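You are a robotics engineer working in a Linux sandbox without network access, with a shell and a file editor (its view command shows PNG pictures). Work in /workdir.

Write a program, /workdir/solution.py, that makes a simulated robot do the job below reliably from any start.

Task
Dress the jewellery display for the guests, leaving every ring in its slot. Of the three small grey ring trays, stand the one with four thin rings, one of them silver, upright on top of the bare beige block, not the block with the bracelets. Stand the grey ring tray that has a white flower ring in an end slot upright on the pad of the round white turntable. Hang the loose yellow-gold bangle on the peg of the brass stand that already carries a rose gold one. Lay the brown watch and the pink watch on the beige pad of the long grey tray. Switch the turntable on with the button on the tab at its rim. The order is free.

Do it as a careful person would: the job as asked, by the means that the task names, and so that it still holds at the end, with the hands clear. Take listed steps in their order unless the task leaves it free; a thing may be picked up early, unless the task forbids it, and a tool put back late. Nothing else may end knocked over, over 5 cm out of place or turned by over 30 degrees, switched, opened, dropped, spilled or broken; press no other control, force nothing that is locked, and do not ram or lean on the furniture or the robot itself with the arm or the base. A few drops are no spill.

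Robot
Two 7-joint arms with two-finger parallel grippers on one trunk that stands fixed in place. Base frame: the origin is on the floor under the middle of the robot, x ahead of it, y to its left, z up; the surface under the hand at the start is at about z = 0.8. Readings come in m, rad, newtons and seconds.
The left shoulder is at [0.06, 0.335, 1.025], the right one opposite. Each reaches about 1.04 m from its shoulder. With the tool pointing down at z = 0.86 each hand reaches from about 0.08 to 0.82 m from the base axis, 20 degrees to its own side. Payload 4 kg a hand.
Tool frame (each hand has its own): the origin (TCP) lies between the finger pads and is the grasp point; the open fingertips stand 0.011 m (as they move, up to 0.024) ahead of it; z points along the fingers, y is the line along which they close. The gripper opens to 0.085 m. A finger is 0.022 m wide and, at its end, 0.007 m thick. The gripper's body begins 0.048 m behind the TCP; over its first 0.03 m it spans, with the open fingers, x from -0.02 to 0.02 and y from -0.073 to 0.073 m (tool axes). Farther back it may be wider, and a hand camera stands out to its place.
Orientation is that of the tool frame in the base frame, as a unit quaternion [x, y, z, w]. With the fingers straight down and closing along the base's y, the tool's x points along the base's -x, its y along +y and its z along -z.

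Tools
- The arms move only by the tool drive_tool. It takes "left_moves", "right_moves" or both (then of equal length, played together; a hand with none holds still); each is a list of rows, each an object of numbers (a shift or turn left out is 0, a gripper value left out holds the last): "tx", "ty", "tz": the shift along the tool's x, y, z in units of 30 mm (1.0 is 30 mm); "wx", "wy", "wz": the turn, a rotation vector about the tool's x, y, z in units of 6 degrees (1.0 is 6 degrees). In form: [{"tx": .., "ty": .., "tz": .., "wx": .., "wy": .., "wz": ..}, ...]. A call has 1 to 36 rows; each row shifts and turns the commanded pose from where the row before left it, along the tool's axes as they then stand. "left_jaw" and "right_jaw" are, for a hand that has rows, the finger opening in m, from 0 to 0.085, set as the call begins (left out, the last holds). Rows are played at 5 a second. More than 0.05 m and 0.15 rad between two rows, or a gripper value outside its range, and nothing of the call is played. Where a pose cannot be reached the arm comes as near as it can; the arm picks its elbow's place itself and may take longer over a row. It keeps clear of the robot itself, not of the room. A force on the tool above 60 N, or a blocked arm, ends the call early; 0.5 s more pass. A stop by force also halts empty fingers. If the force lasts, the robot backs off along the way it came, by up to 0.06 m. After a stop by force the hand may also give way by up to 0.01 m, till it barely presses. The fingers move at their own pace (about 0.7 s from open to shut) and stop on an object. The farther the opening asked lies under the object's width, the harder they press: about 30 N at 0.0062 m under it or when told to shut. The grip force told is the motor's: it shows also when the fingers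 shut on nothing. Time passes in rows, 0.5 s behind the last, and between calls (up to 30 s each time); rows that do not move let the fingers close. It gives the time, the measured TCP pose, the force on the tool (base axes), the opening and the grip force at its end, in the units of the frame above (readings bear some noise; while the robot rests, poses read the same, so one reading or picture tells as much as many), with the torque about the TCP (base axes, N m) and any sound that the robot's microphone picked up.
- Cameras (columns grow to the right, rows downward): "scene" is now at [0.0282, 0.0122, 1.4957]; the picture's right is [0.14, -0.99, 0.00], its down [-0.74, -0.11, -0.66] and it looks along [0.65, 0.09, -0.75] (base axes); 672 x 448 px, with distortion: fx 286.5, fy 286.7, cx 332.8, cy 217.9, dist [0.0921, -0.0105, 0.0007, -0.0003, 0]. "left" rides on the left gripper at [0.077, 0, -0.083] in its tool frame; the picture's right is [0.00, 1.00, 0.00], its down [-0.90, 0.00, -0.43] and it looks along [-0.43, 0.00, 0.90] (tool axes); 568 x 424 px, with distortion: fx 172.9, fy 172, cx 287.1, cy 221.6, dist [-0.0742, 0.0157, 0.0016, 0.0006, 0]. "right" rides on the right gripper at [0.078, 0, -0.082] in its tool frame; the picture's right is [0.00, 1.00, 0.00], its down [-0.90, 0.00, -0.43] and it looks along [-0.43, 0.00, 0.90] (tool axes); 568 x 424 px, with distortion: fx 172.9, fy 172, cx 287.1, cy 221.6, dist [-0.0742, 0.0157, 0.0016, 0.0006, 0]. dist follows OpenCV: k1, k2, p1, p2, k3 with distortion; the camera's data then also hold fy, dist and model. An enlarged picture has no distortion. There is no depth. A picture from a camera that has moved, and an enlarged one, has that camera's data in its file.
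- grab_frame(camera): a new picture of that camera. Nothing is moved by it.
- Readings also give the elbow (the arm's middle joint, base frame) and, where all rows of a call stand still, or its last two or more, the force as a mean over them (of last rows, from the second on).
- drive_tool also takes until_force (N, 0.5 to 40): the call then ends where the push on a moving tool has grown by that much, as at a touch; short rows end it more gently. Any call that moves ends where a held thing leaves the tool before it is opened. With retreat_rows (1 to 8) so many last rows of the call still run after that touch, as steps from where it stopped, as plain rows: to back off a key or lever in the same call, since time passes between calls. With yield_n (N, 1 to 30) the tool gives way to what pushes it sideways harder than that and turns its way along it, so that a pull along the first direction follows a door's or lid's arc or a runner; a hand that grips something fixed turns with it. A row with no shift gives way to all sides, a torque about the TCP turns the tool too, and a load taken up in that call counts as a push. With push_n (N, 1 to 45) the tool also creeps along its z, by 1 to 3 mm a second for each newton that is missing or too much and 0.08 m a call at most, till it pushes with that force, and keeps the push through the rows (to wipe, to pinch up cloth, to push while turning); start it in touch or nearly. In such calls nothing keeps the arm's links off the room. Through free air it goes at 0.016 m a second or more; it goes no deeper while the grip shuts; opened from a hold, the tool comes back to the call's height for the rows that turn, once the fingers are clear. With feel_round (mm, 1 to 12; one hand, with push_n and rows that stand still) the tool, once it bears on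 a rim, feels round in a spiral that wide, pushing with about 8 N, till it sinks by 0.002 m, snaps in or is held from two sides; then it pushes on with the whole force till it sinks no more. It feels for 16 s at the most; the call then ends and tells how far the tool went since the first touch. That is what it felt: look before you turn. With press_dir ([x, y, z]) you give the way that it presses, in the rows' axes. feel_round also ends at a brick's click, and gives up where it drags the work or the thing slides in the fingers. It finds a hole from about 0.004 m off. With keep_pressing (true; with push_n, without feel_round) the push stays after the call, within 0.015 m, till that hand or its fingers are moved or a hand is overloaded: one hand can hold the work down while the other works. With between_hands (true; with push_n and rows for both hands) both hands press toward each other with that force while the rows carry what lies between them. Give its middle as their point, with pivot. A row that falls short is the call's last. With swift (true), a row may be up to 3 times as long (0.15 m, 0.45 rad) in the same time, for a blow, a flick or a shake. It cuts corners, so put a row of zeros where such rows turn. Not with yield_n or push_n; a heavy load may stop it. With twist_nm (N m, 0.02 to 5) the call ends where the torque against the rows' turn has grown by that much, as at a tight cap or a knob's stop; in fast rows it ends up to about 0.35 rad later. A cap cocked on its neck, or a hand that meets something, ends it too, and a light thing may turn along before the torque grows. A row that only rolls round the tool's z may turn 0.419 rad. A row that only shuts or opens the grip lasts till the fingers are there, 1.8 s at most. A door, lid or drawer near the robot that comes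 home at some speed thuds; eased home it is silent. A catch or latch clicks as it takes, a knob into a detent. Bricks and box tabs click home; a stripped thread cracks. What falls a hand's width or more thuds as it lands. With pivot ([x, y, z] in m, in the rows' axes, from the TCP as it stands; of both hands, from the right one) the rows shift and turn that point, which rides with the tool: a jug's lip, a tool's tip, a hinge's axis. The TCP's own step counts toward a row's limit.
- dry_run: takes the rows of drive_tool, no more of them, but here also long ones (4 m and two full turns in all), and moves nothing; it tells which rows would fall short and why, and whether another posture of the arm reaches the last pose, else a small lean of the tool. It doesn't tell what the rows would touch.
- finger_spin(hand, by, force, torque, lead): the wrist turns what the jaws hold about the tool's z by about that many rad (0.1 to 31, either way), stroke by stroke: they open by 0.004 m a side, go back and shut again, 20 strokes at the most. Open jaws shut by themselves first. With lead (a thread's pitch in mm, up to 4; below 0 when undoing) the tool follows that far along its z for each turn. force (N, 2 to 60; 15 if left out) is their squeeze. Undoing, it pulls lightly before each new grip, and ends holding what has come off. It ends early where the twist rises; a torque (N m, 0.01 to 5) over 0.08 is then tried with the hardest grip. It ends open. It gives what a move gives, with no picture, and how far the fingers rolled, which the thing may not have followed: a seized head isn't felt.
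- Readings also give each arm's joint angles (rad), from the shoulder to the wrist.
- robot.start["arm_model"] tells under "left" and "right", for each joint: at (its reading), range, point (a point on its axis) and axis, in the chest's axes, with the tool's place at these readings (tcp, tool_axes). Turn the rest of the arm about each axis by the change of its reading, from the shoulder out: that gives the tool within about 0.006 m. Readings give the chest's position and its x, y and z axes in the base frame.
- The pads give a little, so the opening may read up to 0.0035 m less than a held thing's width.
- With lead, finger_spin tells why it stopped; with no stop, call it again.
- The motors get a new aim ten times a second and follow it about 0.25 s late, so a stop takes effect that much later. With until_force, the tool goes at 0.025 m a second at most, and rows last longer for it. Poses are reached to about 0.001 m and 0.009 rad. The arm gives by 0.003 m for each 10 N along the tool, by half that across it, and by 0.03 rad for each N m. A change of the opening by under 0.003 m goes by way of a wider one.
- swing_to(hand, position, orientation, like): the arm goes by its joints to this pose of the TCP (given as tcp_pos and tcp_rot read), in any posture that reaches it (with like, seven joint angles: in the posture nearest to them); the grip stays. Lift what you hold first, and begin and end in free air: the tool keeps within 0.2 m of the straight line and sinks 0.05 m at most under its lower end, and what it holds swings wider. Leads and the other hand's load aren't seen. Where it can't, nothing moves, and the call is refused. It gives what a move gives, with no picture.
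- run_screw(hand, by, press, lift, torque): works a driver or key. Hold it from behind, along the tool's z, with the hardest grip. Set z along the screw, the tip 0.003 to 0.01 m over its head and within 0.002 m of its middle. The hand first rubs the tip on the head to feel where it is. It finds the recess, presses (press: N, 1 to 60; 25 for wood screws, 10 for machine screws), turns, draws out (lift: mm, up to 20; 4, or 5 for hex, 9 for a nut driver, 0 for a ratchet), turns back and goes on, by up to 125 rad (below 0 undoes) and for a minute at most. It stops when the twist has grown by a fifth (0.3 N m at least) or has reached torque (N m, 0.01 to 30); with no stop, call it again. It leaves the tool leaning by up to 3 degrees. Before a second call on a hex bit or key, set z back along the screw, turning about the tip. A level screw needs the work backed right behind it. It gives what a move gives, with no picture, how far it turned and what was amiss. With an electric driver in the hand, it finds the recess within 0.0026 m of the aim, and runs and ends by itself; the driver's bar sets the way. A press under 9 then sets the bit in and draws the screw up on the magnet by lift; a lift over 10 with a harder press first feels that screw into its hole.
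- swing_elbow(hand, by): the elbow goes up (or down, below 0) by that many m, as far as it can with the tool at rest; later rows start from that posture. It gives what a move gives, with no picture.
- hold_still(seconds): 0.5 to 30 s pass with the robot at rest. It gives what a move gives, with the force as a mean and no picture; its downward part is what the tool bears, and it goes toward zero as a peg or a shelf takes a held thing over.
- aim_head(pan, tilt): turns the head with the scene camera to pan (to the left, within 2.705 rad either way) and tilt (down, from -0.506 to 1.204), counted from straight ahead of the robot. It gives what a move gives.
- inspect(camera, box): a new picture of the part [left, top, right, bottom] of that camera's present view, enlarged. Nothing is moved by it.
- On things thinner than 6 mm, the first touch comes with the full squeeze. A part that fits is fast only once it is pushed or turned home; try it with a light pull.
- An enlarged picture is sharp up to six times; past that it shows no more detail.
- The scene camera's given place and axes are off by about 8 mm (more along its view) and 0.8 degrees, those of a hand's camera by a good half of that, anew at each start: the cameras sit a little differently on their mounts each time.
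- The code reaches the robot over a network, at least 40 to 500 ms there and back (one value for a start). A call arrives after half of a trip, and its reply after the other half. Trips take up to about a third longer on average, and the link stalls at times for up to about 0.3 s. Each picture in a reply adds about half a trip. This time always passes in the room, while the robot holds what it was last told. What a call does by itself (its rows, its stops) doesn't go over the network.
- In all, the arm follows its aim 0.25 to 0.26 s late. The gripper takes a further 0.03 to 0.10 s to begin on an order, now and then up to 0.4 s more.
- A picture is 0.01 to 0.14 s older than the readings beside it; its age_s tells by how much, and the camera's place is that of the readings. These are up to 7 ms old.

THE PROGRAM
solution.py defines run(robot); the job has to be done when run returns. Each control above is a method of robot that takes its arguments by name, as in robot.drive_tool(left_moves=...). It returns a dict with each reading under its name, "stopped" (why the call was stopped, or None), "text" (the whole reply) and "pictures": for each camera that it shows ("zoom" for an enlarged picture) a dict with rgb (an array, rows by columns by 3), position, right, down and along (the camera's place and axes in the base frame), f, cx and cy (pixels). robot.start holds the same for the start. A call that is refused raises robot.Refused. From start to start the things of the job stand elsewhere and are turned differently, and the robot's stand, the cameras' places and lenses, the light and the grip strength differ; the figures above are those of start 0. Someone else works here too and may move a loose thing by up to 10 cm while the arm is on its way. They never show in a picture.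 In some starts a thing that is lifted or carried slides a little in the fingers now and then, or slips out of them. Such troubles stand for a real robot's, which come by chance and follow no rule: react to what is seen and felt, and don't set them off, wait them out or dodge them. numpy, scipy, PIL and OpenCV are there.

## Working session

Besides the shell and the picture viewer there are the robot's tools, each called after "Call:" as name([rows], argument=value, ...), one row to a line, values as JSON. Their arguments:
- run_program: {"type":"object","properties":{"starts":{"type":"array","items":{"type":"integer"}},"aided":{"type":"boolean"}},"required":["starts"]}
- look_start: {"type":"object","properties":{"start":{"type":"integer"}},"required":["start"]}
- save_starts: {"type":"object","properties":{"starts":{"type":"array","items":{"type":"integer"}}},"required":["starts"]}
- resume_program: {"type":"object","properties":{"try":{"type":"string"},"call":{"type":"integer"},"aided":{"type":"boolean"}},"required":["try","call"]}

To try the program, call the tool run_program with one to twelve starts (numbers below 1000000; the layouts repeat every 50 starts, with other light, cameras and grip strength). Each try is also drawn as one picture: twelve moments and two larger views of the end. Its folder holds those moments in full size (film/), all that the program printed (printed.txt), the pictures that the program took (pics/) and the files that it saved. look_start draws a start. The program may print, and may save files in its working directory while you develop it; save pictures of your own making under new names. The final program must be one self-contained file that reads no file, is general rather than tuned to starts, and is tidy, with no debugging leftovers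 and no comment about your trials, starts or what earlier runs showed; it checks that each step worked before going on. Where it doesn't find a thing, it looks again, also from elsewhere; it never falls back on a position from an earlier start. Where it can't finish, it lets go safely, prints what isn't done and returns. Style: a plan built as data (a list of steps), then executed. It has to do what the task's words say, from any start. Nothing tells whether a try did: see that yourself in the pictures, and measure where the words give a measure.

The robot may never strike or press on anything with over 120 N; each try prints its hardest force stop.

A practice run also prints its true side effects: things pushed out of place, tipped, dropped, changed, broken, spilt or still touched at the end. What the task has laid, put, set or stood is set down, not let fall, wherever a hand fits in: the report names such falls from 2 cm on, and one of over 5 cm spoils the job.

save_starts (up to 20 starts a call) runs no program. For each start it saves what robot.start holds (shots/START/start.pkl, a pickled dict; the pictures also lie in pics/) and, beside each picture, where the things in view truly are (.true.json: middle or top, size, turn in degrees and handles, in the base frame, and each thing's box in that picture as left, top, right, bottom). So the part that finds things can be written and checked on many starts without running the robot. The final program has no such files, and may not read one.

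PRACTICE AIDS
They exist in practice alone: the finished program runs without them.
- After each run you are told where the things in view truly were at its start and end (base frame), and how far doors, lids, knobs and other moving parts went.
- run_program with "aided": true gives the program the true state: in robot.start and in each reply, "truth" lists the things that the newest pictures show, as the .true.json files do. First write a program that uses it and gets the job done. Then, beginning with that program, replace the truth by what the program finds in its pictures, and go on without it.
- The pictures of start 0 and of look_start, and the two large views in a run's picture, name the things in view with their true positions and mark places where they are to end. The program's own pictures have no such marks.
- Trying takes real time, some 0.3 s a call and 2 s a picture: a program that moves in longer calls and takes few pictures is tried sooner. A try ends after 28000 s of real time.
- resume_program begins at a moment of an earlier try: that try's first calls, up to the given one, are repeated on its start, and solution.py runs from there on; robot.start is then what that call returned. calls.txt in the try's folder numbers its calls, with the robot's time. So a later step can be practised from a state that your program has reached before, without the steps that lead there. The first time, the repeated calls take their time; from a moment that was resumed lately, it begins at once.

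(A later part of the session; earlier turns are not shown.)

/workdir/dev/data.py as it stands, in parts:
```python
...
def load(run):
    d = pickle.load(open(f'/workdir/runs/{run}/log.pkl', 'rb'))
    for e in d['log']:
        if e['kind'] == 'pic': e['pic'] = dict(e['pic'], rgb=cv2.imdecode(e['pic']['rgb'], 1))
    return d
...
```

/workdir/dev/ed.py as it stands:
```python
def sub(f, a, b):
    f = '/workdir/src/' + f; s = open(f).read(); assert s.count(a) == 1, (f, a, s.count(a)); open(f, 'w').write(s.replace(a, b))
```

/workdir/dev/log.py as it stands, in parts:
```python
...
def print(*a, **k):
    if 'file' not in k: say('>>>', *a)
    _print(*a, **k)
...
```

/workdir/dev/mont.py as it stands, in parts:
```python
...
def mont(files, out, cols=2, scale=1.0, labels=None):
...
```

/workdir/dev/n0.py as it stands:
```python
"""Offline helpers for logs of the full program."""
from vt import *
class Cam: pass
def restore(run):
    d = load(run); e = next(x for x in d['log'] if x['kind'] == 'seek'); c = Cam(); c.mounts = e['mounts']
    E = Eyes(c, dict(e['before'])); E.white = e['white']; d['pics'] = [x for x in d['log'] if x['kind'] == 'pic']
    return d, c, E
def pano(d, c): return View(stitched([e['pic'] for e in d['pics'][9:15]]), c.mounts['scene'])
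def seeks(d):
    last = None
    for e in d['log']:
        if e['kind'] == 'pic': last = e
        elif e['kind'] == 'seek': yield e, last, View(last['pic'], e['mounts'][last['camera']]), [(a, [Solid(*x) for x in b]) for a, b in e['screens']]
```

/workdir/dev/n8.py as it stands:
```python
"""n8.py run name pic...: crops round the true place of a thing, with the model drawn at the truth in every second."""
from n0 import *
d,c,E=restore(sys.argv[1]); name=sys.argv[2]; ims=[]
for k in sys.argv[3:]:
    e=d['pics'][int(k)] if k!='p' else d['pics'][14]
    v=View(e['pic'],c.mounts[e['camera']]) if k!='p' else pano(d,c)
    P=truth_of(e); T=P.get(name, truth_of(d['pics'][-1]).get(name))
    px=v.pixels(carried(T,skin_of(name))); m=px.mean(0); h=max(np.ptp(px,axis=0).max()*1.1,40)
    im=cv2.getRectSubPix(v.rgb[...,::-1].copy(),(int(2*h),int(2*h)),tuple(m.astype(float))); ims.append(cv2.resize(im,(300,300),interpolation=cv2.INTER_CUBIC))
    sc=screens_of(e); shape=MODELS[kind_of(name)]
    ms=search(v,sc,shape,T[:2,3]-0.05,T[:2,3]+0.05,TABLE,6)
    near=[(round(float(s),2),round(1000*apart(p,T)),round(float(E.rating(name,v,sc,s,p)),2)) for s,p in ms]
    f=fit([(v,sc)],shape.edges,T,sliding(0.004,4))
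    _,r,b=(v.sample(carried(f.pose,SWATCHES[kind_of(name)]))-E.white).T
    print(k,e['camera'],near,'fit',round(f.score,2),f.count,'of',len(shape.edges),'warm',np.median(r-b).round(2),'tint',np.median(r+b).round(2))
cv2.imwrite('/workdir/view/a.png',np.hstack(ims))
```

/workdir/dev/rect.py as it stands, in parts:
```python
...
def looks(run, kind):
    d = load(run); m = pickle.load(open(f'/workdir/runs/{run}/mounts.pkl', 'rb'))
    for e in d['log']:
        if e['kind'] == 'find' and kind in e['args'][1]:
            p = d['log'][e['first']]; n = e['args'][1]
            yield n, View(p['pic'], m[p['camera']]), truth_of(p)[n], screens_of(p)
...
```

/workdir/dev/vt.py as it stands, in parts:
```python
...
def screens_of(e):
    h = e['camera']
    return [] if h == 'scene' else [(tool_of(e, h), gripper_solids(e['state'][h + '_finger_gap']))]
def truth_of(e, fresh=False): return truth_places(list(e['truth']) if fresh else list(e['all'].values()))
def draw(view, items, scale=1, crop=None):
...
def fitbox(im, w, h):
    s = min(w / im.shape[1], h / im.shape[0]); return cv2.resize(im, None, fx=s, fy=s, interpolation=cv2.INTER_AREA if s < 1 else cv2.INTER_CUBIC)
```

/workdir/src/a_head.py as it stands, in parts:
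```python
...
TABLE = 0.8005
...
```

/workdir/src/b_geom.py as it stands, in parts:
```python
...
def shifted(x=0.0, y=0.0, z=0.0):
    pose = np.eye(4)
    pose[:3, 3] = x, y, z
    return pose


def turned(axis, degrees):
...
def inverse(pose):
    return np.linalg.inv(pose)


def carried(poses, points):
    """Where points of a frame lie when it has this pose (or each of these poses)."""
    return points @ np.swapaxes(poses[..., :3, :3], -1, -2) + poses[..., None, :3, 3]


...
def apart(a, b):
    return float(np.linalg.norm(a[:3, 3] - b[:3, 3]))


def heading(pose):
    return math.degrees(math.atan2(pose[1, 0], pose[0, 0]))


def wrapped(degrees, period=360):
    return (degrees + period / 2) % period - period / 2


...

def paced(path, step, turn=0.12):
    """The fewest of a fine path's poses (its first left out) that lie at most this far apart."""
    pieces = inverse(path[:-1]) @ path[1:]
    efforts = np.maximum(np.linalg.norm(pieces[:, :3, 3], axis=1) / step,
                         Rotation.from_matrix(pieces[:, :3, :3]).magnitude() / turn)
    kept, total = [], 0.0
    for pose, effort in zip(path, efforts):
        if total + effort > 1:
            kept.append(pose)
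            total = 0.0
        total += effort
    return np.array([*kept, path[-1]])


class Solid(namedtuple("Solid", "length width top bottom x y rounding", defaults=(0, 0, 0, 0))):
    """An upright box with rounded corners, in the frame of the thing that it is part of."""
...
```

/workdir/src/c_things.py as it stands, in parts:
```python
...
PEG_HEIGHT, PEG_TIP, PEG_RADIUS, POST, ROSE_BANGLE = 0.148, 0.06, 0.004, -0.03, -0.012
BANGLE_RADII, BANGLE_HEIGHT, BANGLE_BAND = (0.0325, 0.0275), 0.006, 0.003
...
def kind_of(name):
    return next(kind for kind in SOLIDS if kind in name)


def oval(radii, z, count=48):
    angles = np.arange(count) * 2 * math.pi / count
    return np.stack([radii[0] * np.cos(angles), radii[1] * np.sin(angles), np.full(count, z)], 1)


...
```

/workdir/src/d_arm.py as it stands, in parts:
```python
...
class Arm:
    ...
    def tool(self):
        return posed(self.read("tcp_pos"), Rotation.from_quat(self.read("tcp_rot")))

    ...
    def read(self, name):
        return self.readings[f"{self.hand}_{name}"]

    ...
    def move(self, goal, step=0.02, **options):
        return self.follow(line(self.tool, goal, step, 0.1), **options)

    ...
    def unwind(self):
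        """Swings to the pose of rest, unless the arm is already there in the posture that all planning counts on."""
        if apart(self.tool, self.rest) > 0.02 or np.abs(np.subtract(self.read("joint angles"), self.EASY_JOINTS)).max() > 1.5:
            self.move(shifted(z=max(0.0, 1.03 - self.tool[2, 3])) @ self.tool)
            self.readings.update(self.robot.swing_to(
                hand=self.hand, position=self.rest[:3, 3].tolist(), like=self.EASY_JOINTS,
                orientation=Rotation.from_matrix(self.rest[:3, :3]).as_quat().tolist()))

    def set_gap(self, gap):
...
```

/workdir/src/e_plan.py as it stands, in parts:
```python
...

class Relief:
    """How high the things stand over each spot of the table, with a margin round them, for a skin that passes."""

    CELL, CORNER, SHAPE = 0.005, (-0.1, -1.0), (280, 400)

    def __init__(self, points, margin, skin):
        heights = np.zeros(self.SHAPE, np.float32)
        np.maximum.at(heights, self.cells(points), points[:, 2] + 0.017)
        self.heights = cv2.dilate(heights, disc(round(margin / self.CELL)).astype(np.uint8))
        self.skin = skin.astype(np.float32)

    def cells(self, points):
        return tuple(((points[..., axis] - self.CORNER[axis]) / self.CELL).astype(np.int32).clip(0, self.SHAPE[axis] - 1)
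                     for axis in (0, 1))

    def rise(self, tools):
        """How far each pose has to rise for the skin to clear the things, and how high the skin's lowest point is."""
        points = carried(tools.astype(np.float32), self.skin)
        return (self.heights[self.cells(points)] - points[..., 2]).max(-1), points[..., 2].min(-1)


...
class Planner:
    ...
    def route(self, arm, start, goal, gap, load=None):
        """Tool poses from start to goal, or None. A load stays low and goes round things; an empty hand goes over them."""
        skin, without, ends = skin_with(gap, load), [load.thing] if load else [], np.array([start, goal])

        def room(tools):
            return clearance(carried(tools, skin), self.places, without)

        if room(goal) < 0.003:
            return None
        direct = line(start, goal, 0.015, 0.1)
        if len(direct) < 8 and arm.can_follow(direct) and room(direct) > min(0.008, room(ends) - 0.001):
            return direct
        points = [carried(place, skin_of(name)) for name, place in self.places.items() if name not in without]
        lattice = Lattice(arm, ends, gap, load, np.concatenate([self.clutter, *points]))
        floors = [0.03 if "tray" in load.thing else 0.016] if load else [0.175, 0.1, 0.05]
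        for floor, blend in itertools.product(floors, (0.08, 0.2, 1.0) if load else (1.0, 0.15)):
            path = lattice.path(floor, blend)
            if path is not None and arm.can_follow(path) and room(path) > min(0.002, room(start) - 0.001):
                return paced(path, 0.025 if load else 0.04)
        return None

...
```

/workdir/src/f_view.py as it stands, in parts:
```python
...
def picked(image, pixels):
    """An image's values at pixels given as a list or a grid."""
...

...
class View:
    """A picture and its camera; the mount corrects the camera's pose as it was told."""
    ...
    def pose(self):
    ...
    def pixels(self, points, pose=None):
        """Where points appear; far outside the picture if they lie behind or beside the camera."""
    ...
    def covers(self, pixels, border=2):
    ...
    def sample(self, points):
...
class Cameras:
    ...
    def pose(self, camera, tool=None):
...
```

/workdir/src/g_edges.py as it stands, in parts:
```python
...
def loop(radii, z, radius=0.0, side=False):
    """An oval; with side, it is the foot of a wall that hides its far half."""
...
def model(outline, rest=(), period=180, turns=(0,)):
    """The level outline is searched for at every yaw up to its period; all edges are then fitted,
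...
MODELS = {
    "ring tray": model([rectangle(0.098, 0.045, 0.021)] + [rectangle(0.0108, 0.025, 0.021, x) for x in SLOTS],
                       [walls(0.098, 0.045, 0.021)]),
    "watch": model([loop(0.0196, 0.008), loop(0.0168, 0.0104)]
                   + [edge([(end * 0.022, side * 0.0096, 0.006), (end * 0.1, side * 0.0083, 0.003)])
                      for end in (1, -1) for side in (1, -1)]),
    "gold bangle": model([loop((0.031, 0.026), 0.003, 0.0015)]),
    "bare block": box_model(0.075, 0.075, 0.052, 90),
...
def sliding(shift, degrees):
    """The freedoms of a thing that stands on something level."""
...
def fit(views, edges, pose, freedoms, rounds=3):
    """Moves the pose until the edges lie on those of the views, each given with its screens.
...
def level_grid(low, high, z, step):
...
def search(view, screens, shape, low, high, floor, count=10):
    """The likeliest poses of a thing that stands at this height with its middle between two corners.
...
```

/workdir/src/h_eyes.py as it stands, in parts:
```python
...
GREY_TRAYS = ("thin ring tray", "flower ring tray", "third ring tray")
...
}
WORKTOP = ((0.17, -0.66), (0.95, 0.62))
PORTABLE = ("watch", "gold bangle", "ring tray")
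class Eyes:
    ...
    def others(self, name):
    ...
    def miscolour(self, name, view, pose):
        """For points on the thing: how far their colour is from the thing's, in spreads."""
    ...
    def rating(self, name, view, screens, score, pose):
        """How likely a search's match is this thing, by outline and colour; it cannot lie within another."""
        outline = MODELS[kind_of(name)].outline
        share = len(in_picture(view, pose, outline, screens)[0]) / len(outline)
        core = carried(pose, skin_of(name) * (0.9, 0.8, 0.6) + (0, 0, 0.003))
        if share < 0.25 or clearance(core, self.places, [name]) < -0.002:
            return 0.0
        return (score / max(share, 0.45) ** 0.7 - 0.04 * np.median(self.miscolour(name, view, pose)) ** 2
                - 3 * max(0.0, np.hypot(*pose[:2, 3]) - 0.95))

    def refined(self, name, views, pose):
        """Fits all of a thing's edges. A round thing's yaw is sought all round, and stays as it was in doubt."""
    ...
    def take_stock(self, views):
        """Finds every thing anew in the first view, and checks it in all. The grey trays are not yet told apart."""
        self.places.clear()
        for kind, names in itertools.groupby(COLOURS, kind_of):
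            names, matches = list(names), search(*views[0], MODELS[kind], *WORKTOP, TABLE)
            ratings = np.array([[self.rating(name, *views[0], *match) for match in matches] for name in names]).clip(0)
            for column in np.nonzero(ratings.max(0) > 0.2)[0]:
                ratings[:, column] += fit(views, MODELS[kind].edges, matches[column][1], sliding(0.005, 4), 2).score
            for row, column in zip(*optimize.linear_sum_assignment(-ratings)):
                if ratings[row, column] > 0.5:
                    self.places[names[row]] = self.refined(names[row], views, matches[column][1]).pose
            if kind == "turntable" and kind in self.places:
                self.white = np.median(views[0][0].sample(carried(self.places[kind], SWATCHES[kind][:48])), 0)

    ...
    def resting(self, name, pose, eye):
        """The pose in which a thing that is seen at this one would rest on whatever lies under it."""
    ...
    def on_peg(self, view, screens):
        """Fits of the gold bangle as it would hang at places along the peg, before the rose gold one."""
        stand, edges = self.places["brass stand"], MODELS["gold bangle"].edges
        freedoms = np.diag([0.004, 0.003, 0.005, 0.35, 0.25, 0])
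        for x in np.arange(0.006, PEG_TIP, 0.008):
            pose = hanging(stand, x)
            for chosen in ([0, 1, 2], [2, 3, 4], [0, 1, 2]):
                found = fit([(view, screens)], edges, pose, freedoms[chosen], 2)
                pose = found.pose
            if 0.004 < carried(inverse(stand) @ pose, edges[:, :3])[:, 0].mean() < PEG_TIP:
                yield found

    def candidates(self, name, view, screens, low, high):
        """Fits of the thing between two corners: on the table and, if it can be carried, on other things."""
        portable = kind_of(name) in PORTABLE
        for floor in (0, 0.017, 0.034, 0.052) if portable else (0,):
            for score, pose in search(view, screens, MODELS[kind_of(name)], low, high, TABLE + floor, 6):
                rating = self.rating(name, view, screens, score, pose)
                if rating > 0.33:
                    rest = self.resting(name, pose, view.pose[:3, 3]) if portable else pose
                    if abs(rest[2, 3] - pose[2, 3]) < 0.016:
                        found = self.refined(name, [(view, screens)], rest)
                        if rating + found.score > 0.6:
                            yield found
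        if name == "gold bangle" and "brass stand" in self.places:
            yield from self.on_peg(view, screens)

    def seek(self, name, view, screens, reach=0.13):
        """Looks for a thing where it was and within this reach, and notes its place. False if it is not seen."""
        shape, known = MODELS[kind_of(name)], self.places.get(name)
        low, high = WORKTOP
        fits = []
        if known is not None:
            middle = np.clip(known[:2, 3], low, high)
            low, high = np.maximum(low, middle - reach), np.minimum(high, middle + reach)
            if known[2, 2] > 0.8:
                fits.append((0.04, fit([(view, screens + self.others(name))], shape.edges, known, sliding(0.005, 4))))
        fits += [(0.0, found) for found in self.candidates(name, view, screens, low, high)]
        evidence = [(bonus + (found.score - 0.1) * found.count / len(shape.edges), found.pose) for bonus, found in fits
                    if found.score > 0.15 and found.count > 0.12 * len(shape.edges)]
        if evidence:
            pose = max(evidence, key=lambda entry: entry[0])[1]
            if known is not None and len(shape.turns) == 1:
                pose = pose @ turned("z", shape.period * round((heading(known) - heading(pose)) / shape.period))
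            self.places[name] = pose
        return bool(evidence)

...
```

View /workdir/view/a.png

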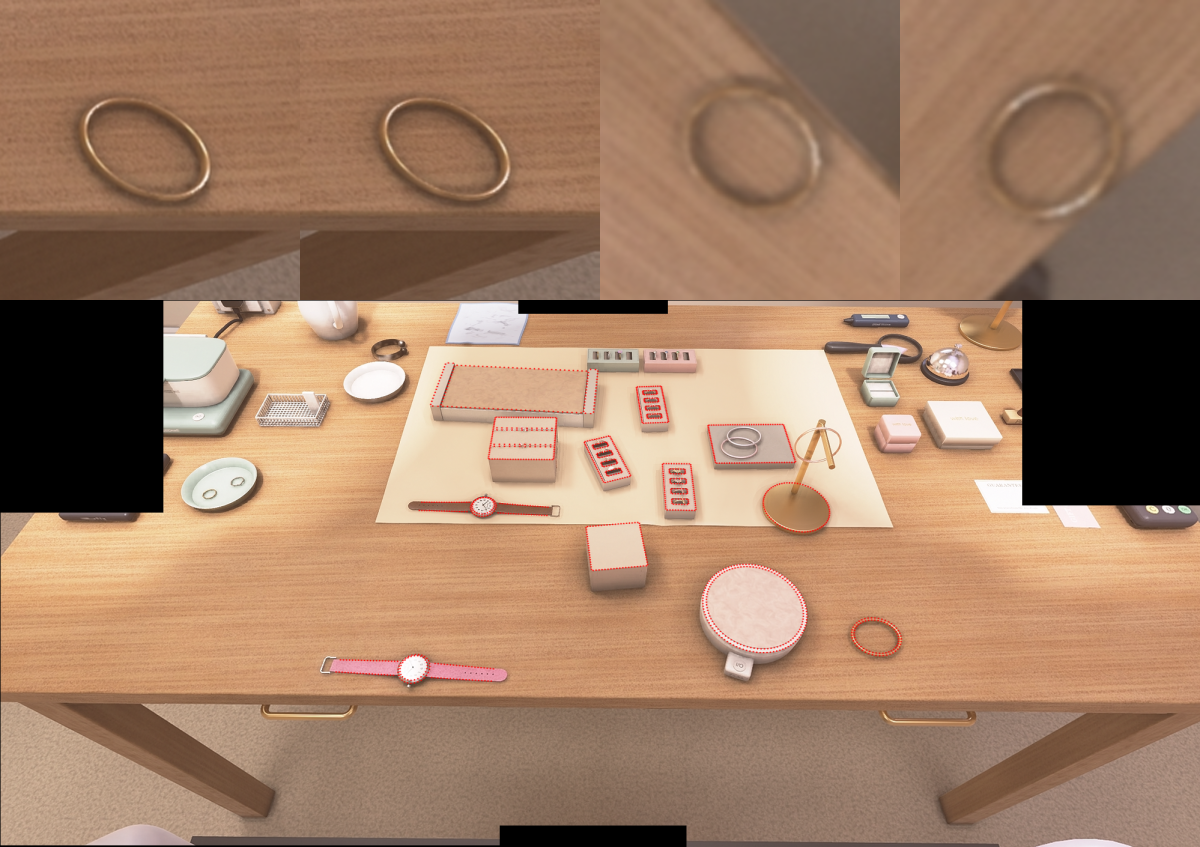

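```bash
cd /workdir/dev; export OMP_NUM_THREADS=1 OPENBLAS_NUM_THREADS=1; cat n3.py | head -30; python3 - <<'E'
from n0 import *
d,c,E=restore('017_start10')
for k,e in enumerate(d['pics']):
    if 440<e['state']['time']<560:
        T={t['name']:t for t in e['truth']}
        if 'knot ring tray' in T:
            tr=T['knot ring tray']; P=shifted(*tr['centre'])@turned('z',tr['yaw'])
            print(k,round(e['state']['time']),tr['centre'],tr['yaw'],tr.get('tilt'),[(n[:12],np.round(1000*carried(inverse(P),np.array([t['centre']]))[0],0).tolist(),t.get('tilt')) for n,t in T.items() if 'knot' in n and 'tray' not in n])
E
```

```text
"""n3.py run name [from to]: crops of every picture in which a thing was sought."""
from n0 import *
d,c,E=restore(sys.argv[1]); name=sys.argv[2]; t0,t1=(float(x) for x in sys.argv[3:5]) if len(sys.argv)>3 else (0,1e9)
ims=[]
for e,p,view,sc in seeks(d):
    if name in e['name'] and t0<=p['state']['time']<=t1 and e['name'] in e['places']:
        n=e['name']; pose=e['places'][n]; px=view.pixels(carried(pose,skin_of(n))); m=(px.min(0)+px.max(0))/2; h=max(np.ptp(px,axis=0).max()*0.8,40)
        im=draw(view,[(pose,MODELS[kind_of(n)].edges,sc,(0,0,255))] if len(sys.argv)>5 else [],2)
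        a=np.clip(2*(m-h),0,None).astype(int); b=(2*(m+h)).astype(int); im=fitbox(im[a[1]:b[1],a[0]:b[0]],380,330)
        cv2.putText(im,f"{p['state']['time']:.0f} {p['camera']} {e['result']}",(3,14),0,0.5,(255,0,0),1); ims.append(im)
mont(ims,'../view/a.png',4)
60 443 [0.574, 0.18, 0.811] 3.0 0 []
61 443 [0.574, 0.18, 0.811] 3.0 0 []
62 456 [0.574, 0.18, 0.811] 3.0 0 [('silver knot ', [-1.0, -14.0, 9.0], 1), ('rose gold kn', [0.0, -35.0, 9.0], 1)]
63 461 [0.574, 0.18, 0.811] 3.0 0 [('silver knot ', [-1.0, -14.0, 9.0], 1), ('rose gold kn', [0.0, -35.0, 9.0], 1)]
64 469 [0.574, 0.18, 0.811] 3.0 0 [('silver knot ', [-1.0, -14.0, 9.0], 1), ('rose gold kn', [0.0, -35.0, 9.0], 1)]
65 497 [0.5, 0.134, 0.811] 15.0 0 []
66 497 [0.5, 0.134, 0.811] 15.0 0 []
67 506 [0.5, 0.134, 0.811] 15.0 0 [('silver knot ', [-2.0, -14.0, 8.0], 1), ('rose gold kn', [-1.0, -35.0, 8.0], 10)]
68 510 [0.5, 0.134, 0.811] 15.0 0 [('silver knot ', [-2.0, -14.0, 8.0], 1), ('rose gold kn', [-1.0, -35.0, 8.0], 10)]
69 517 [0.5, 0.134, 0.811] 15.0 0 [('silver knot ', [-2.0, -14.0, 8.0], 1), ('rose gold kn', [-1.0, -35.0, 8.0], 10)]
70 530 [0.345, 0.073, 0.886] 6.0 1 [('silver knot ', [-1.0, -14.0, 8.0], 2), ('rose gold kn', [-1.0, -36.0, 8.0], 12)]
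71 547 [0.354, -0.008, 0.863] 6.0 0 [('silver knot ', [-1.0, -14.0, 8.0], 2), ('rose gold kn', [-1.0, -35.0, 8.0], 12)]
72 555 [0.354, -0.008, 0.863] 6.0 0 []
73 555 [0.354, -0.008, 0.863] 6.0 0 []
```

```bash
cd /workdir/dev; export OMP_NUM_THREADS=1 OPENBLAS_NUM_THREADS=1; python3 n8.py 017_start10 'thin ring tray' 61 64 66 69 71 >/dev/null; cp ../view/a.png /tmp/1.png; python3 - <<'E'
from n0 import *
d,c,E=restore('017_start11'); e=d['pics'][55]; v=View(e['pic'],c.mounts['right'])
p=[x for x,_,_,_ in seeks(d) if x['name']=='gold bangle' and x['result']][0]['places']['gold bangle']
im=fitbox(draw(v,[(p,MODELS['gold bangle'].edges[::4],[],(0,0,255))],4,60),300,300)
a=cv2.imread('/tmp/1.png'); out=np.zeros((300,1800,3),np.uint8); out[:,:1500]=a; out[:im.shape[0],1500:1500+im.shape[1]]=im; cv2.imwrite('/workdir/view/a.png',out)
E
```

```text
(no output)
```

View /workdir/view/a.png

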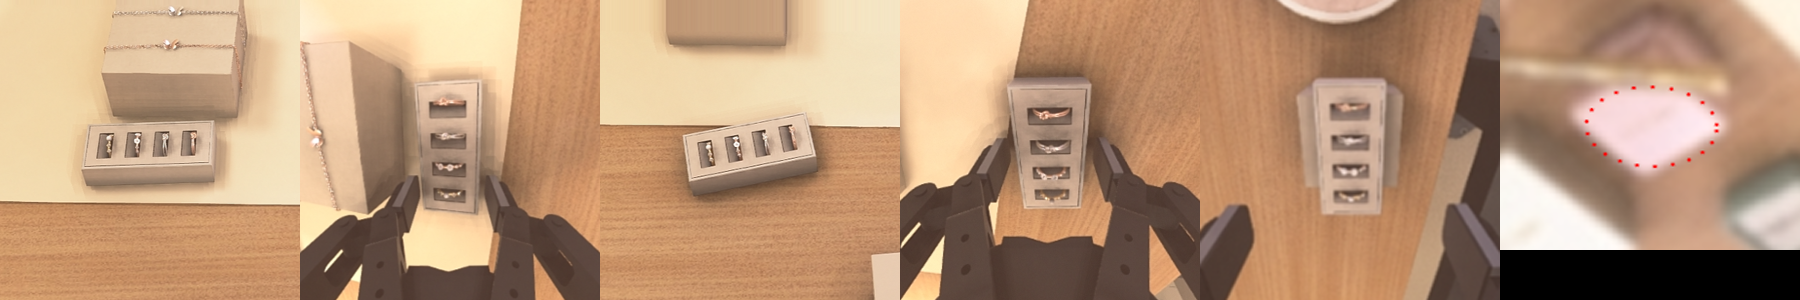

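```bash
cd /workdir/dev; export OMP_NUM_THREADS=1 OPENBLAS_NUM_THREADS=1; cat n4.py; for s in 54 55 10 11 12 14 15 17 19; do python3 n4.py 017_start$s; done; grep -h -E "choose (thin|flower)" ../runs/017_*/trace.txt | awk '{print $3,$6,$7,$10}' | uniq | tr '\n' ';'
```

```text
"""n4.py runs...: how far the rings have rolled, over time."""
import pickle,sys
for r in sys.argv[1:]:
    d=pickle.load(open(f'/workdir/runs/{r}/log.pkl','rb')); last={}; out=[]
    for p in d['log']:
        if p['kind']!='pic': continue
        ch=[]
        for x in p['truth'] or []:
            if x['name'].endswith(' ring'):
                n=x['name'].split()[-2]; t=x.get('tilt',0)
                if abs(t-last.get(x['name'],0))>=3: ch.append(f"{n}{t}"); last[x['name']]=t
        if ch: out.append(f"{p['state']['time']:.0f}:"+','.join(ch))
    print(r,' '.join(out))
017_start54 35:twist88 402:knot3 454:spiral4,sprig4,shell3 470:marquise3
017_start55 410:sprig4,marquise3,spiral4,shell4
017_start10 34:twist88 108:spiral3,sprig3 506:blossom5,pearl5,knot10 589:shell4,marquise5
017_start11 28:shell3,spiral3,sprig3 37:twist88 932:marquise4
017_start12 478:spiral4,sprig3,shell4,marquise4
017_start14 26:sprig3,spiral3,shell3 34:twist88 356:pearl5 415:marquise4
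017_start15 568:knot3,pearl5,knot3 610:sprig3 623:spiral5,shell4
017_start17 37:twist88 130:sprig3 455:spiral4,shell4 471:marquise3
017_start19 41:twist88 113:blossom3 508:pearl5 562:sprig4,spiral5,marquise4,shell4 619:shell7
thin left g209 14/14;thin left g2 0/0;flower right g2 0/0;thin right g8 10/10;flower right g2 0/0;thin left g18 20/20;flower left g2 0/0;thin right g18 20/20;flower right g2 0/0;thin left g22 0/0;flower right g2 0/0;thin right g8 10/10;flower right g2 0/0;thin right g2 0/0;flower right g8 10/10;thin right g8 10/10;flower right g2 0/0;thin left g8 10/10;flower left g24 10/10;
```

```bash
cd /workdir/dev; export OMP_NUM_THREADS=1 OPENBLAS_NUM_THREADS=1; sed -n 158,170p ../runs/017_start12/calls.txt | tr '\n' ';'; echo; grep -c swing ../runs/017_*/trace.txt | tr '\n' ' '; grep -h -E "no route|dry " ../runs/017_*/trace.txt | cut -c1-260 | head -20; python3 - <<'E'
from n0 import *
d,c,E=restore('017_start12')
for k in (45,46,47,48,50):
    s=d['pics'][k]['state']; print(k,round(s['time']),s['right_tcp_pos'],s['right_joint angles'])
print([(j if not isinstance(j,list) else np.round(j,2).tolist()) for j in d['start']['arm_model']['right']['range']])
E
```

```text
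158 338.2 s drive_tool;159 338.4 s grab_frame;160 340.1 s dry_run;161 344.7 s drive_tool;162 345.7 s drive_tool;163 346.9 s drive_tool;164 348.1 s drive_tool;165 364.3 s swing_to;166 364.6 s inspect;167 365.1 s inspect;168 368.9 s dry_run;169 374.5 s drive_tool;170 374.7 s grab_frame;
../runs/017_start10/trace.txt:0 ../runs/017_start11/trace.txt:1 ../runs/017_start12/trace.txt:5 ../runs/017_start13/trace.txt:1 ../runs/017_start14/trace.txt:1 ../runs/017_start15/trace.txt:1 ../runs/017_start17/trace.txt:1 ../runs/017_start19/trace.txt:1 ../runs/017_start54/trace.txt:2 ../runs/017_start55/trace.txt:0    8.6 dry right hand would fall short: row 14, 15, 16, 17, 18, 19, 20, 21, 22, 23, 24, 25, 26, 27 (row 14: joint 6, 7 at its end (1 is at the shoulder); short by 0.005 m and 0.07 rad; another posture of the arm reaches the last pose)
   9.0 dry right hand would fall short: row 14, 15, 16, 17, 18, 19, 20, 21, 22, 23, 24, 25, 26, 27 (row 14: joint 6, 7 at its end (1 is at the shoulder); short by 0.009 m and 0.087 rad; another posture of the arm reaches the last pose)
45 288 [0.4331, -0.304, 0.8242] [-0.768, 0.71, -0.607, 2.035, -0.236, 0.618, 1.981]
46 313 [0.4332, -0.5992, 0.9649] [-1.321, 0.728, -0.951, 1.428, -2.868, -1.328, 1.717]
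47 338 [0.4428, -0.56, 0.985] [-1.504, 1.372, -1.576, 1.241, -2.8, -1.618, 1.518]
48 364 [0.3301, -0.5806, 1.1297] [-1.121, 0.15, -0.442, 1.442, 0.061, 1.56, 0.682]
50 374 [0.33, -0.5806, 1.1298] [-1.121, 0.15, -0.442, 1.442, 0.061, 1.56, 0.682]
[[-3.05, 3.05], [-2.2, 2.2], [-3.05, 3.05], [0.03, 2.53], [-3.05, 3.05], [-2.04, 2.04], [-3.05, 3.05]]
```

```bash
cd /workdir/dev; export OMP_NUM_THREADS=1 OPENBLAS_NUM_THREADS=1; cat > n9.py <<'E'
"""n9.py: the bangle's fit at the truth, for several edge models."""
from n0 import *
import glob
S=[]
for r in sorted(glob.glob('/workdir/runs/00[89]_*')+glob.glob('/workdir/runs/017_*')):
    d,c,E=restore(r.split('/')[-1]); n=0
    for e,p,v,sc in seeks(d):
        T=truth_of(p).get('gold bangle')
        if e['name']=='gold bangle' and T is not None and T[2,3]<0.803 and n<5 and v.covers(v.pixels(T[None,:3,3]))[0]:
            n+=1; S.append((r[-11:],p['camera'],p['pic'],e['mounts'][p['camera']],e['screens'],T,e['white']))
pickle.dump(S,open('/tmp/bangles.pkl','wb')); print(len(S))
E
python3 n9.py; cat > n10.py <<'E'
from n0 import *
S=pickle.load(open('/tmp/bangles.pkl','rb'))
M={f'r{r}':loop((0.031,0.026),0.003,r/1000) for r in (1.5,2.0,2.5)}
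M['r2 wide']=loop((0.0313,0.0263),0.003,0.002); M['r2 z2']=loop((0.031,0.026),0.002,0.002)
R={k:[] for k in M}
for run,cam,pic,mount,sc,T,w in S:
    v=View(pic,mount); sc=[(a,[Solid(*x) for x in b]) for a,b in sc]
    for k,m in M.items():
        f=fit([(v,sc)],m,T,sliding(0.005,5)); R[k].append((cam=='scene',f.score,1000*np.linalg.norm((f.pose-T)[:2,3]),abs(wrapped(heading(f.pose)-heading(T),180))))
for k,r in R.items():
    r=np.array(r)
    for s in (1,0):
        q=r[r[:,0]==s]; print(k,'scene' if s else 'hand',len(q),'score',np.percentile(q[:,1],[0,10,50]).round(2),'err',np.percentile(q[:,2],[50,90,100]).round(1),'yaw',np.percentile(q[:,3],[50,90]).round(1))
E
python3 n10.py
```

```text
88
r1.5 scene 22 score [0.14 0.15 0.2 ] err [1.1 2.5 4.2] yaw [1.2 3.5]
r1.5 hand 66 score [0.   0.16 0.22] err [1.1 1.7 4.4] yaw [2.9 5.2]
r2.0 scene 22 score [0.12 0.13 0.14] err [3.9 4.9 5.5] yaw [1.7 3.2]
r2.0 hand 66 score [0.   0.15 0.18] err [1.3 4.1 6.2] yaw [1.9 5.3]
r2.5 scene 22 score [0.12 0.14 0.16] err [4.1 5.1 5.4] yaw [1.9 5. ]
r2.5 hand 66 score [0.   0.13 0.16] err [4.2 5.4 7.1] yaw [3.4 5.9]
r2 wide scene 22 score [0.1  0.11 0.14] err [4.  4.8 5.7] yaw [3.7 5.7]
r2 wide hand 66 score [0.   0.15 0.19] err [1.3 3.5 5.5] yaw [1.6 5. ]
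r2 z2 scene 22 score [0.12 0.12 0.14] err [3.5 4.5 4.6] yaw [2.8 4.5]
r2 z2 hand 66 score [0.   0.14 0.17] err [1.7 4.6 6.2] yaw [2.6 5.3]
```

```bash
cd /workdir/dev; export OMP_NUM_THREADS=1 OPENBLAS_NUM_THREADS=1; python3 - <<'E'
s=open('n10.py').read().split('\n')
s[2]="M={f'r{r}':loop((0.031,0.026),0.003,r/1000) for r in (0,0.8,1.2,1.5)}"
s[3]="M['three']=np.concatenate([M['r0'],M['r1.5']]); M['three z3.5']=np.concatenate([loop((0.031,0.026),0.0035,r) for r in (0,0.0015)]); M['r1.2 z4']=loop((0.031,0.026),0.004,0.0012)"
open('n10.py','w').write('\n'.join(s))
E
python3 n10.py; python3 - <<'E'
from n0 import *
S=pickle.load(open('/tmp/bangles.pkl','rb')); ims=[]
for run,cam,pic,mount,sc,T,w in [s for s in S if s[1]=='scene'][::4][:5]+[s for s in S if s[1]!='scene'][1::13][:5]:
    v=View(pic,mount); g=level_grid((-0.045,-0.045),(0.045,0.045),0.003,0.0003); im=picked(v.rgb,v.pixels(carried(T,g)))[::-1,:,::-1].copy()
    for q in oval((0.031,0.026),0,24): cv2.circle(im,(int(150+q[0]/0.0003),int(150-q[1]/0.0003)),1,(255,0,0),-1)
    ims.append(im)
mont(ims,'../view/a.png',5)
E
```

```text
r0 scene 22 score [0.3  0.32 0.33] err [1.2 2.1 2.3] yaw [2.9 5.4]
r0 hand 66 score [0.   0.21 0.27] err [1.9 3.1 3.9] yaw [5.7 6.6]
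r0.8 scene 22 score [0.17 0.2  0.23] err [1.2 1.8 1.9] yaw [1.  2.5]
r0.8 hand 66 score [0.   0.11 0.14] err [1.8 3.6 8. ] yaw [4.2 6.4]
r1.2 scene 22 score [0.21 0.22 0.26] err [1.3 1.9 2.2] yaw [0.7 1.8]
r1.2 hand 66 score [0.   0.14 0.19] err [1.2 2.3 8.2] yaw [3.9 6. ]
r1.5 scene 22 score [0.14 0.15 0.2 ] err [1.1 2.5 4.2] yaw [1.2 3.5]
r1.5 hand 66 score [0.   0.16 0.22] err [1.1 1.7 4.4] yaw [2.9 5.2]
three scene 22 score [0.11 0.13 0.16] err [0.8 1.9 2.6] yaw [1.7 3.7]
three hand 66 score [0.   0.1  0.14] err [1.2 2.2 8.2] yaw [2.9 5.6]
three z3.5 scene 22 score [0.12 0.13 0.16] err [0.8 1.8 2.9] yaw [1.9 5.4]
three z3.5 hand 66 score [0.   0.11 0.14] err [1.2 2.3 8.1] yaw [2.6 5.3]
r1.2 z4 scene 22 score [0.2  0.22 0.26] err [1.1 2.  3.1] yaw [0.9 2.3]
r1.2 z4 hand 66 score [0.   0.14 0.2 ] err [1.1 2.2 8.1] yaw [2.6 5. ]
```

View /workdir/view/a.png

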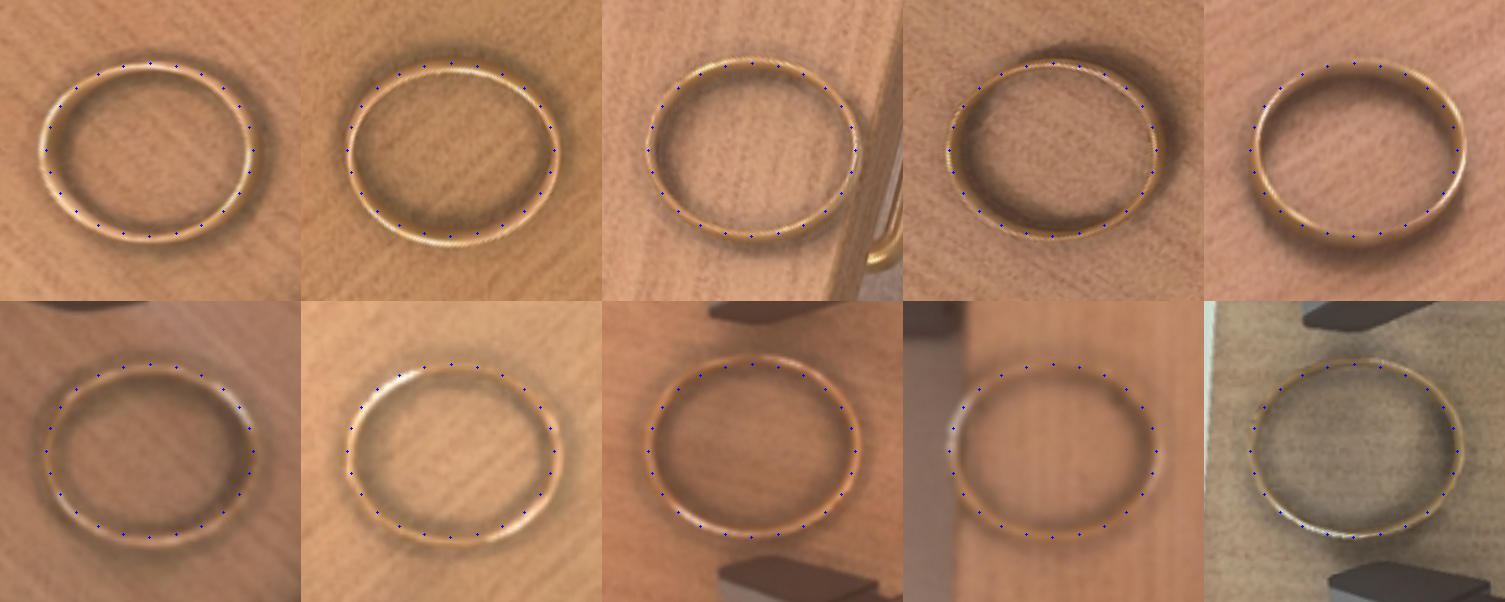

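```bash
cd /workdir/dev; export OMP_NUM_THREADS=1 OPENBLAS_NUM_THREADS=1; cat > n11.py <<'E'
"""n11.py part: true and false bangle candidates in whole-table searches and in the logged close looks."""
from n0 import *
import glob
name='gold bangle'; m=model([loop((0.031,0.026),0.003,0.00135)]); MODELS[name]=m; R=[]
def hollow(v,p):
    a,b=(v.sample(carried(p,oval(r,0.0,24))) for r in ((0.017,0.012),(0.046,0.041)))
    return float(np.median(np.linalg.norm(a-b,axis=1)))
def run(tag,E,v,sc,T,low,high):
    for floor in (0,0.017,0.034,0.052):
        for s,p in search(v,sc,m,low,high,TABLE+floor,6):
            r=E.rating(name,v,sc,s,p)
            if r>0.25:
                rest=E.resting(name,p,v.pose[:3,3])
                if abs(rest[2,3]-p[2,3])<0.016:
                    f=E.refined(name,[(v,sc)],rest); R.append((tag,apart(f.pose,T),r,f.score,f.count,hollow(v,f.pose),np.linalg.norm(v.pose[:3,3]-p[:3,3])/v.focal[0]*1000,np.round(p[:3,3],2).tolist()))
runs=sorted(glob.glob('/workdir/runs/00[89]_*')+glob.glob('/workdir/runs/017_*'))[int(sys.argv[1])::2]
for r in runs:
    d,c,E=restore(r.split('/')[-1]); T=truth_of(d['pics'][14])[name]; n=0
    run(r[-11:]+' pano',E,pano(d,c),[],T,(0.15,-0.66),(1.0,0.62))
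    for k in range(8):
        e=d['pics'][k]; run(r[-11:]+f' sweep{k}',E,View(e['pic'],c.mounts[e['camera']]),screens_of(e),T,(0.15,-0.66),(1.0,0.62))
    for e,p,v,sc in seeks(d):
        T=truth_of(p).get(name)
        if e['name']==name and T[2,3]<0.803 and n<4:
            n+=1; E.places=dict(e['before']); run(r[-11:]+' close'+p['camera'],E,v,sc,T,T[:2,3]-0.13,T[:2,3]+0.13)
pickle.dump(R,open(f'/tmp/cand{sys.argv[1]}.pkl','wb'))
E
(timeout 570 python3 n11.py 0 &) ; timeout 570 python3 n11.py 1; sleep 15; ls -la /tmp/cand*
```

```text
-rw-r--r-- 1 agent agent 141924 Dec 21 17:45 /tmp/cand.pkl
-rw-r--r-- 1 agent agent  42590 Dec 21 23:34 /tmp/cand0.pkl
-rw-r--r-- 1 agent agent  42733 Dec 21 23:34 /tmp/cand1.pkl
```

```bash
cd /workdir/dev; cat > n12.py <<'E'
import pickle,numpy as np,collections
R=sum((pickle.load(open(f'/tmp/cand{i}.pkl','rb')) for i in (0,1)),[])
best={}
for r in R:
    if r[1]<0.008 and (r[0] not in best or r[2]+r[3]>best[r[0]][2]+best[r[0]][3]): best[r[0]]=r
for kind in ('pano','sweep','closescene','closeright'):
    q=np.array([r[1:7] for t,r in best.items() if kind in t]); print('true',kind,len(q),'rating',np.percentile(q[:,1],[0,10,50]).round(2),'score',np.percentile(q[:,2],[0,10,50]).round(2),'sum',np.percentile(q[:,1]+q[:,2],[0,10,50]).round(2),'hollow',np.percentile(q[:,4],[50,90,100]).round(2))
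F=sorted((r for r in R if r[1]>0.02),key=lambda r:-r[2]-r[3]); print(len(F))
for r in F[:12]: print(r[0],np.round(r[1:7],2),r[7])
print('hollow<0.2')
for r in [r for r in F if r[5]<0.2][:10]: print(r[0],np.round(r[1:7],2),r[7])
E
python3 n12.py
```

```text
true pano 22 rating [0.68 0.7  0.73] score [0.14 0.18 0.22] sum [0.87 0.93 0.98] hollow [0.06 0.07 0.08]
true sweep 32 rating [0.39 0.45 0.53] score [0.09 0.11 0.14] sum [0.5  0.58 0.68] hollow [0.07 0.1  0.11]
true closescene 21 rating [0.69 0.72 0.74] score [0.19 0.2  0.23] sum [0.92 0.94 0.99] hollow [0.06 0.08 0.08]
true closeright 21 rating [0.53 0.59 0.65] score [0.09 0.17 0.29] sum [0.68 0.79 0.92] hollow [0.13 0.17 0.18]
641
009_start56 sweep7 [ 0.21  0.51  0.3  43.    0.73  2.35] [0.47, -0.25, 0.82]
017_start17 sweep6 [ 0.13  0.51  0.3  31.    0.63  2.2 ] [0.39, -0.38, 0.82]
/008_start6 sweep5 [ 0.2   0.57  0.23 38.    0.57  2.14] [0.46, -0.24, 0.82]
009_start56 sweep5 [ 0.2   0.54  0.24 42.    0.63  2.12] [0.46, -0.24, 0.82]
/008_start0 sweep5 [ 0.13  0.56  0.2  78.    0.73  2.12] [0.43, -0.26, 0.82]
017_start19 sweep4 [ 0.54  0.43  0.29 86.    0.67  3.33] [0.8, -0.47, 0.8]
017_start10 sweep6 [ 0.55  0.49  0.22 86.    0.63  3.03] [0.85, -0.46, 0.8]
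017_start54 sweep5 [ 0.53  0.5   0.2  86.    0.73  3.15] [0.8, -0.47, 0.8]
017_start10 sweep5 [ 0.56  0.47  0.23 86.    0.68  3.33] [0.85, -0.47, 0.8]
/008_start1 sweep5 [ 0.39  0.52  0.17 80.    0.66  3.14] [0.8, -0.47, 0.8]
/008_start0 sweep7 [ 0.13  0.48  0.21 49.    0.45  2.24] [0.39, -0.27, 0.82]
/008_start1 sweep6 [ 0.39  0.5   0.17 86.    0.69  2.85] [0.8, -0.47, 0.8]
hollow<0.2
/009_start3 sweep0 [ 0.25  0.42  0.17 86.    0.11  3.17] [0.66, -0.14, 0.82]
017_start55 pano [ 0.44  0.36  0.19 86.    0.13  0.97] [0.66, -0.09, 0.82]
/009_start3 pano [ 0.23  0.35  0.2  86.    0.18  0.93] [0.62, -0.13, 0.83]
/009_start2 pano [ 0.34  0.3   0.23 86.    0.19  0.95] [0.67, -0.13, 0.83]
/008_start1 sweep4 [ 0.3   0.4   0.12 84.    0.2   2.08] [0.51, -0.08, 0.83]
/008_start1 sweep0 [ 0.28  0.36  0.15 86.    0.18  3.25] [0.63, -0.18, 0.82]
017_start55 pano [ 0.44  0.35  0.17 86.    0.14  0.94] [0.64, -0.09, 0.83]
017_start55 sweep5 [4.40e-01 3.80e-01 1.30e-01 8.60e+01 8.00e-02 2.57e+00] [0.66, -0.09, 0.82]
/009_start3 pano [ 0.24  0.34  0.17 86.    0.15  0.97] [0.66, -0.14, 0.82]
009_start56 pano [ 0.44  0.32  0.19 86.    0.16  0.93] [0.66, -0.09, 0.82]
```

```bash
cd /workdir/dev; export OMP_NUM_THREADS=1 OPENBLAS_NUM_THREADS=1; python3 - <<'E'
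from ed import sub
sub('g_edges.py','0.003, 0.0015)]),','0.003, 0.00135)]),')
sub('h_eyes.py','WORKTOP = ((0.17, -0.66), (0.95, 0.62))','WORKTOP = ((0.15, -0.66), (1.01, 0.62))')
sub('h_eyes.py','''        return (score / max(share, 0.45) ** 0.7 - 0.04 * np.median(self.miscolour(name, view, pose)) ** 2
                - 3 * max(0.0, np.hypot(*pose[:2, 3]) - 0.95))
''','''        doubt = 0.04 * np.median(self.miscolour(name, view, pose)) ** 2 + 3 * max(0.0, np.hypot(*pose[:2, 3]) - 0.98)
        if name == "gold bangle":
            within, around = (view.sample(carried(pose, oval(np.add(BANGLE_RADII, step), 0))) for step in (-0.0155, 0.0135))
            doubt += 1.5 * max(0.0, np.median(np.linalg.norm(within - around, axis=1)) - 0.18)
        return score / max(share, 0.45) ** 0.7 - doubt
''')
sub('h_eyes.py','''"""How likely a search's match is this thing, by outline and colour; it cannot lie within another."""''','''"""How likely a match is this thing, by outline and colour. It cannot lie within another, and the bangle is hollow."""''')
sub('h_eyes.py','''            for row, column in zip(*optimize.linear_sum_assignment(-ratings)):
                if ratings[row, column] > 0.5:
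''','''            gains = (ratings + [[0.2 * (name in GREY_TRAYS)] for name in names]) * (ratings > 0.5)
            for row, column in zip(*optimize.linear_sum_assignment(-gains)):
                if gains[row, column]:
''')
sub('h_eyes.py','''            if 0.004 < carried(inverse(stand) @ pose, edges[:, :3])[:, 0].mean() < PEG_TIP:''','''            if found.score > 0.15 and 0.004 < carried(inverse(stand) @ pose, edges[:, :3])[:, 0].mean() < PEG_TIP:''')
sub('h_eyes.py','''                        if rating + found.score > 0.6:''','''                        if rating + found.score > 0.6 and (found.score > 0.15 or name == "gold bangle"):''')
sub('h_eyes.py','''            if known[2, 2] > 0.8:
                fits.append((0.04, fit([(view, screens + self.others(name))], shape.edges, known, sliding(0.005, 4))))
''','''            found = fit([(view, screens + self.others(name))], shape.edges, known, sliding(0.005, 4))
            if known[2, 2] > 0.8 and found.score > 0.15:
                fits.append((0.04, found))
''')
sub('h_eyes.py','''for bonus, found in fits
                    if found.score > 0.15 and found.count > 0.12 * len(shape.edges)]''','''for bonus, found in fits
                    if found.count > 0.12 * len(shape.edges)]''')
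sub('d_arm.py','''        if apart(self.tool, self.rest) > 0.02 or np.abs(np.subtract(self.read("joint angles"), self.EASY_JOINTS)).max() > 1.5:
            self.move(shifted(z=max(0.0, 1.03 - self.tool[2, 3])) @ self.tool)
            self.readings.update(self.robot.swing_to(
                hand=self.hand, position=self.rest[:3, 3].tolist(), like=self.EASY_JOINTS,
                orientation=Rotation.from_matrix(self.rest[:3, :3]).as_quat().tolist()))
''','''        for height in (1.03, 1.1, 1.16, 1.2):
            if apart(self.tool, self.rest) < 0.02 and np.abs(np.subtract(self.read("joint angles"), self.EASY_JOINTS)).max() < 1.5:
                return
            self.move(shifted(z=max(0.0, height - self.tool[2, 3])) @ self.tool)
            with contextlib.suppress(self.robot.Refused):
                self.readings.update(self.robot.swing_to(
                    hand=self.hand, position=self.rest[:3, 3].tolist(), like=self.EASY_JOINTS,
                    orientation=Rotation.from_matrix(self.rest[:3, :3]).as_quat().tolist()))
''')
sub('e_plan.py','''        floors = [0.03 if "tray" in load.thing else 0.016] if load else [0.175, 0.1, 0.05]
        for floor, blend in itertools.product(floors, (0.08, 0.2, 1.0) if load else (1.0, 0.15)):''','''        gait = GAITS[load and kind_of(load.thing)]
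        for floor, blend in itertools.product(gait.floors, gait.blends):''')
sub('e_plan.py','''                return paced(path, 0.025 if load else 0.04)''','''                return paced(path, gait.step, gait.turn)''')
sub('e_plan.py','''class Relief:''','''# For each kind of load: heights over the table and lengths for levelling it, to try in turn, and its pace per row.
Gait = namedtuple("Gait", "floors blends step turn")
GAITS = {
    None: Gait((0.175, 0.1, 0.05), (1.0, 0.15), 0.04, 0.12),
    "watch": Gait([0.016], (0.08, 0.2, 1.0), 0.025, 0.12),
    "gold bangle": Gait([0.016], (0.08, 0.2, 1.0), 0.025, 0.12),
    "ring tray": Gait([0.028], (0.08, 0.2, 1.0), 0.012, 0.07),
}


class Relief:''')
sub('b_geom.py','def paced(path, step, turn=0.12):','def paced(path, step, turn):')
E
cat > n13.py <<'E'
"""n13.py part name [runs glob]: replays the logged seeks of a thing with the present code."""
from n0 import *
import glob
runs=sorted(sum((glob.glob('/workdir/runs/'+g) for g in (sys.argv[3:] or ['00[89]_*','017_*'])),[]))[int(sys.argv[1])::2]; n=0; errs=[]
for r in runs:
    d,c,E=restore(r.split('/')[-1]); k=0
    for e,p,v,sc in seeks(d):
        name=e['name']
        if sys.argv[2] not in name or k>13: continue
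        k+=1; E.places=dict(e['before']); ok=E.seek(name,v,sc,e['reach']); T=truth_of(p).get(name); n+=1
        if T is None: continue
        mid=np.array([[0,0,0.003]]); err=1000*np.linalg.norm(carried(E.places[name],mid)-carried(T,mid)) if ok else -1
        if ok: errs.append(err)
        if not ok or err>6: print(r[-11:],round(p['state']['time']),p['camera'],name,'MISS' if not ok else round(err),'was',e['result'],'z',T[2,3].round(3))
print(n,np.percentile(errs,[50,90]).round(1))
E
(timeout 570 python3 n13.py 0 bangle > /tmp/o0 &) ; timeout 570 python3 n13.py 1 bangle; sleep 10; cat /tmp/o0
```

```text
/008_start8 460 scene gold bangle 9 was True z 0.92
/009_start3 310 right gold bangle 19 was True z 0.922
/009_start5 851 scene gold bangle MISS was False z 0.919
/009_start5 862 right gold bangle MISS was False z 0.919
/009_start5 866 right gold bangle MISS was True z 0.919
/009_start5 875 scene gold bangle MISS was False z 0.919
009_start58 461 scene gold bangle 15 was True z 0.921
/009_start9 325 right gold bangle 8 was True z 0.8
/009_start9 568 scene gold bangle 16 was True z 0.921
017_start11 324 scene gold bangle MISS was False z 0.8
017_start11 337 left gold bangle MISS was False z 0.8
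017_start11 344 left gold bangle MISS was False z 0.8
017_start11 351 left gold bangle MISS was False z 0.8
017_start11 358 left gold bangle MISS was False z 0.8
017_start11 383 right gold bangle MISS was False z 0.8
017_start11 386 right gold bangle MISS was False z 0.8
017_start11 390 right gold bangle MISS was False z 0.8
017_start11 393 right gold bangle MISS was False z 0.8
017_start11 400 scene gold bangle MISS was False z 0.8
017_start15 643 scene gold bangle 14 was True z 0.919
017_start19 470 right gold bangle MISS was True z 0.926
017_start19 582 scene gold bangle 7 was True z 0.926
73 [1.5 7.3]
/008_start6 382 right gold bangle 7 was True z 0.921
/008_start6 516 scene gold bangle MISS was True z 0.921
009_start56 434 scene gold bangle MISS was True z 0.921
017_start10 437 right gold bangle 6 was True z 0.925
017_start10 613 scene gold bangle MISS was True z 0.925
017_start12 338 right gold bangle 8 was True z 0.921
017_start14 257 right gold bangle 8 was True z 0.8
017_start14 436 scene gold bangle 11 was True z 0.921
017_start17 289 right gold bangle 178 was True z 0.8
017_start17 476 scene gold bangle 12 was True z 0.921
017_start54 477 scene gold bangle 8 was True z 0.921
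76 [1.4 6.1]
```

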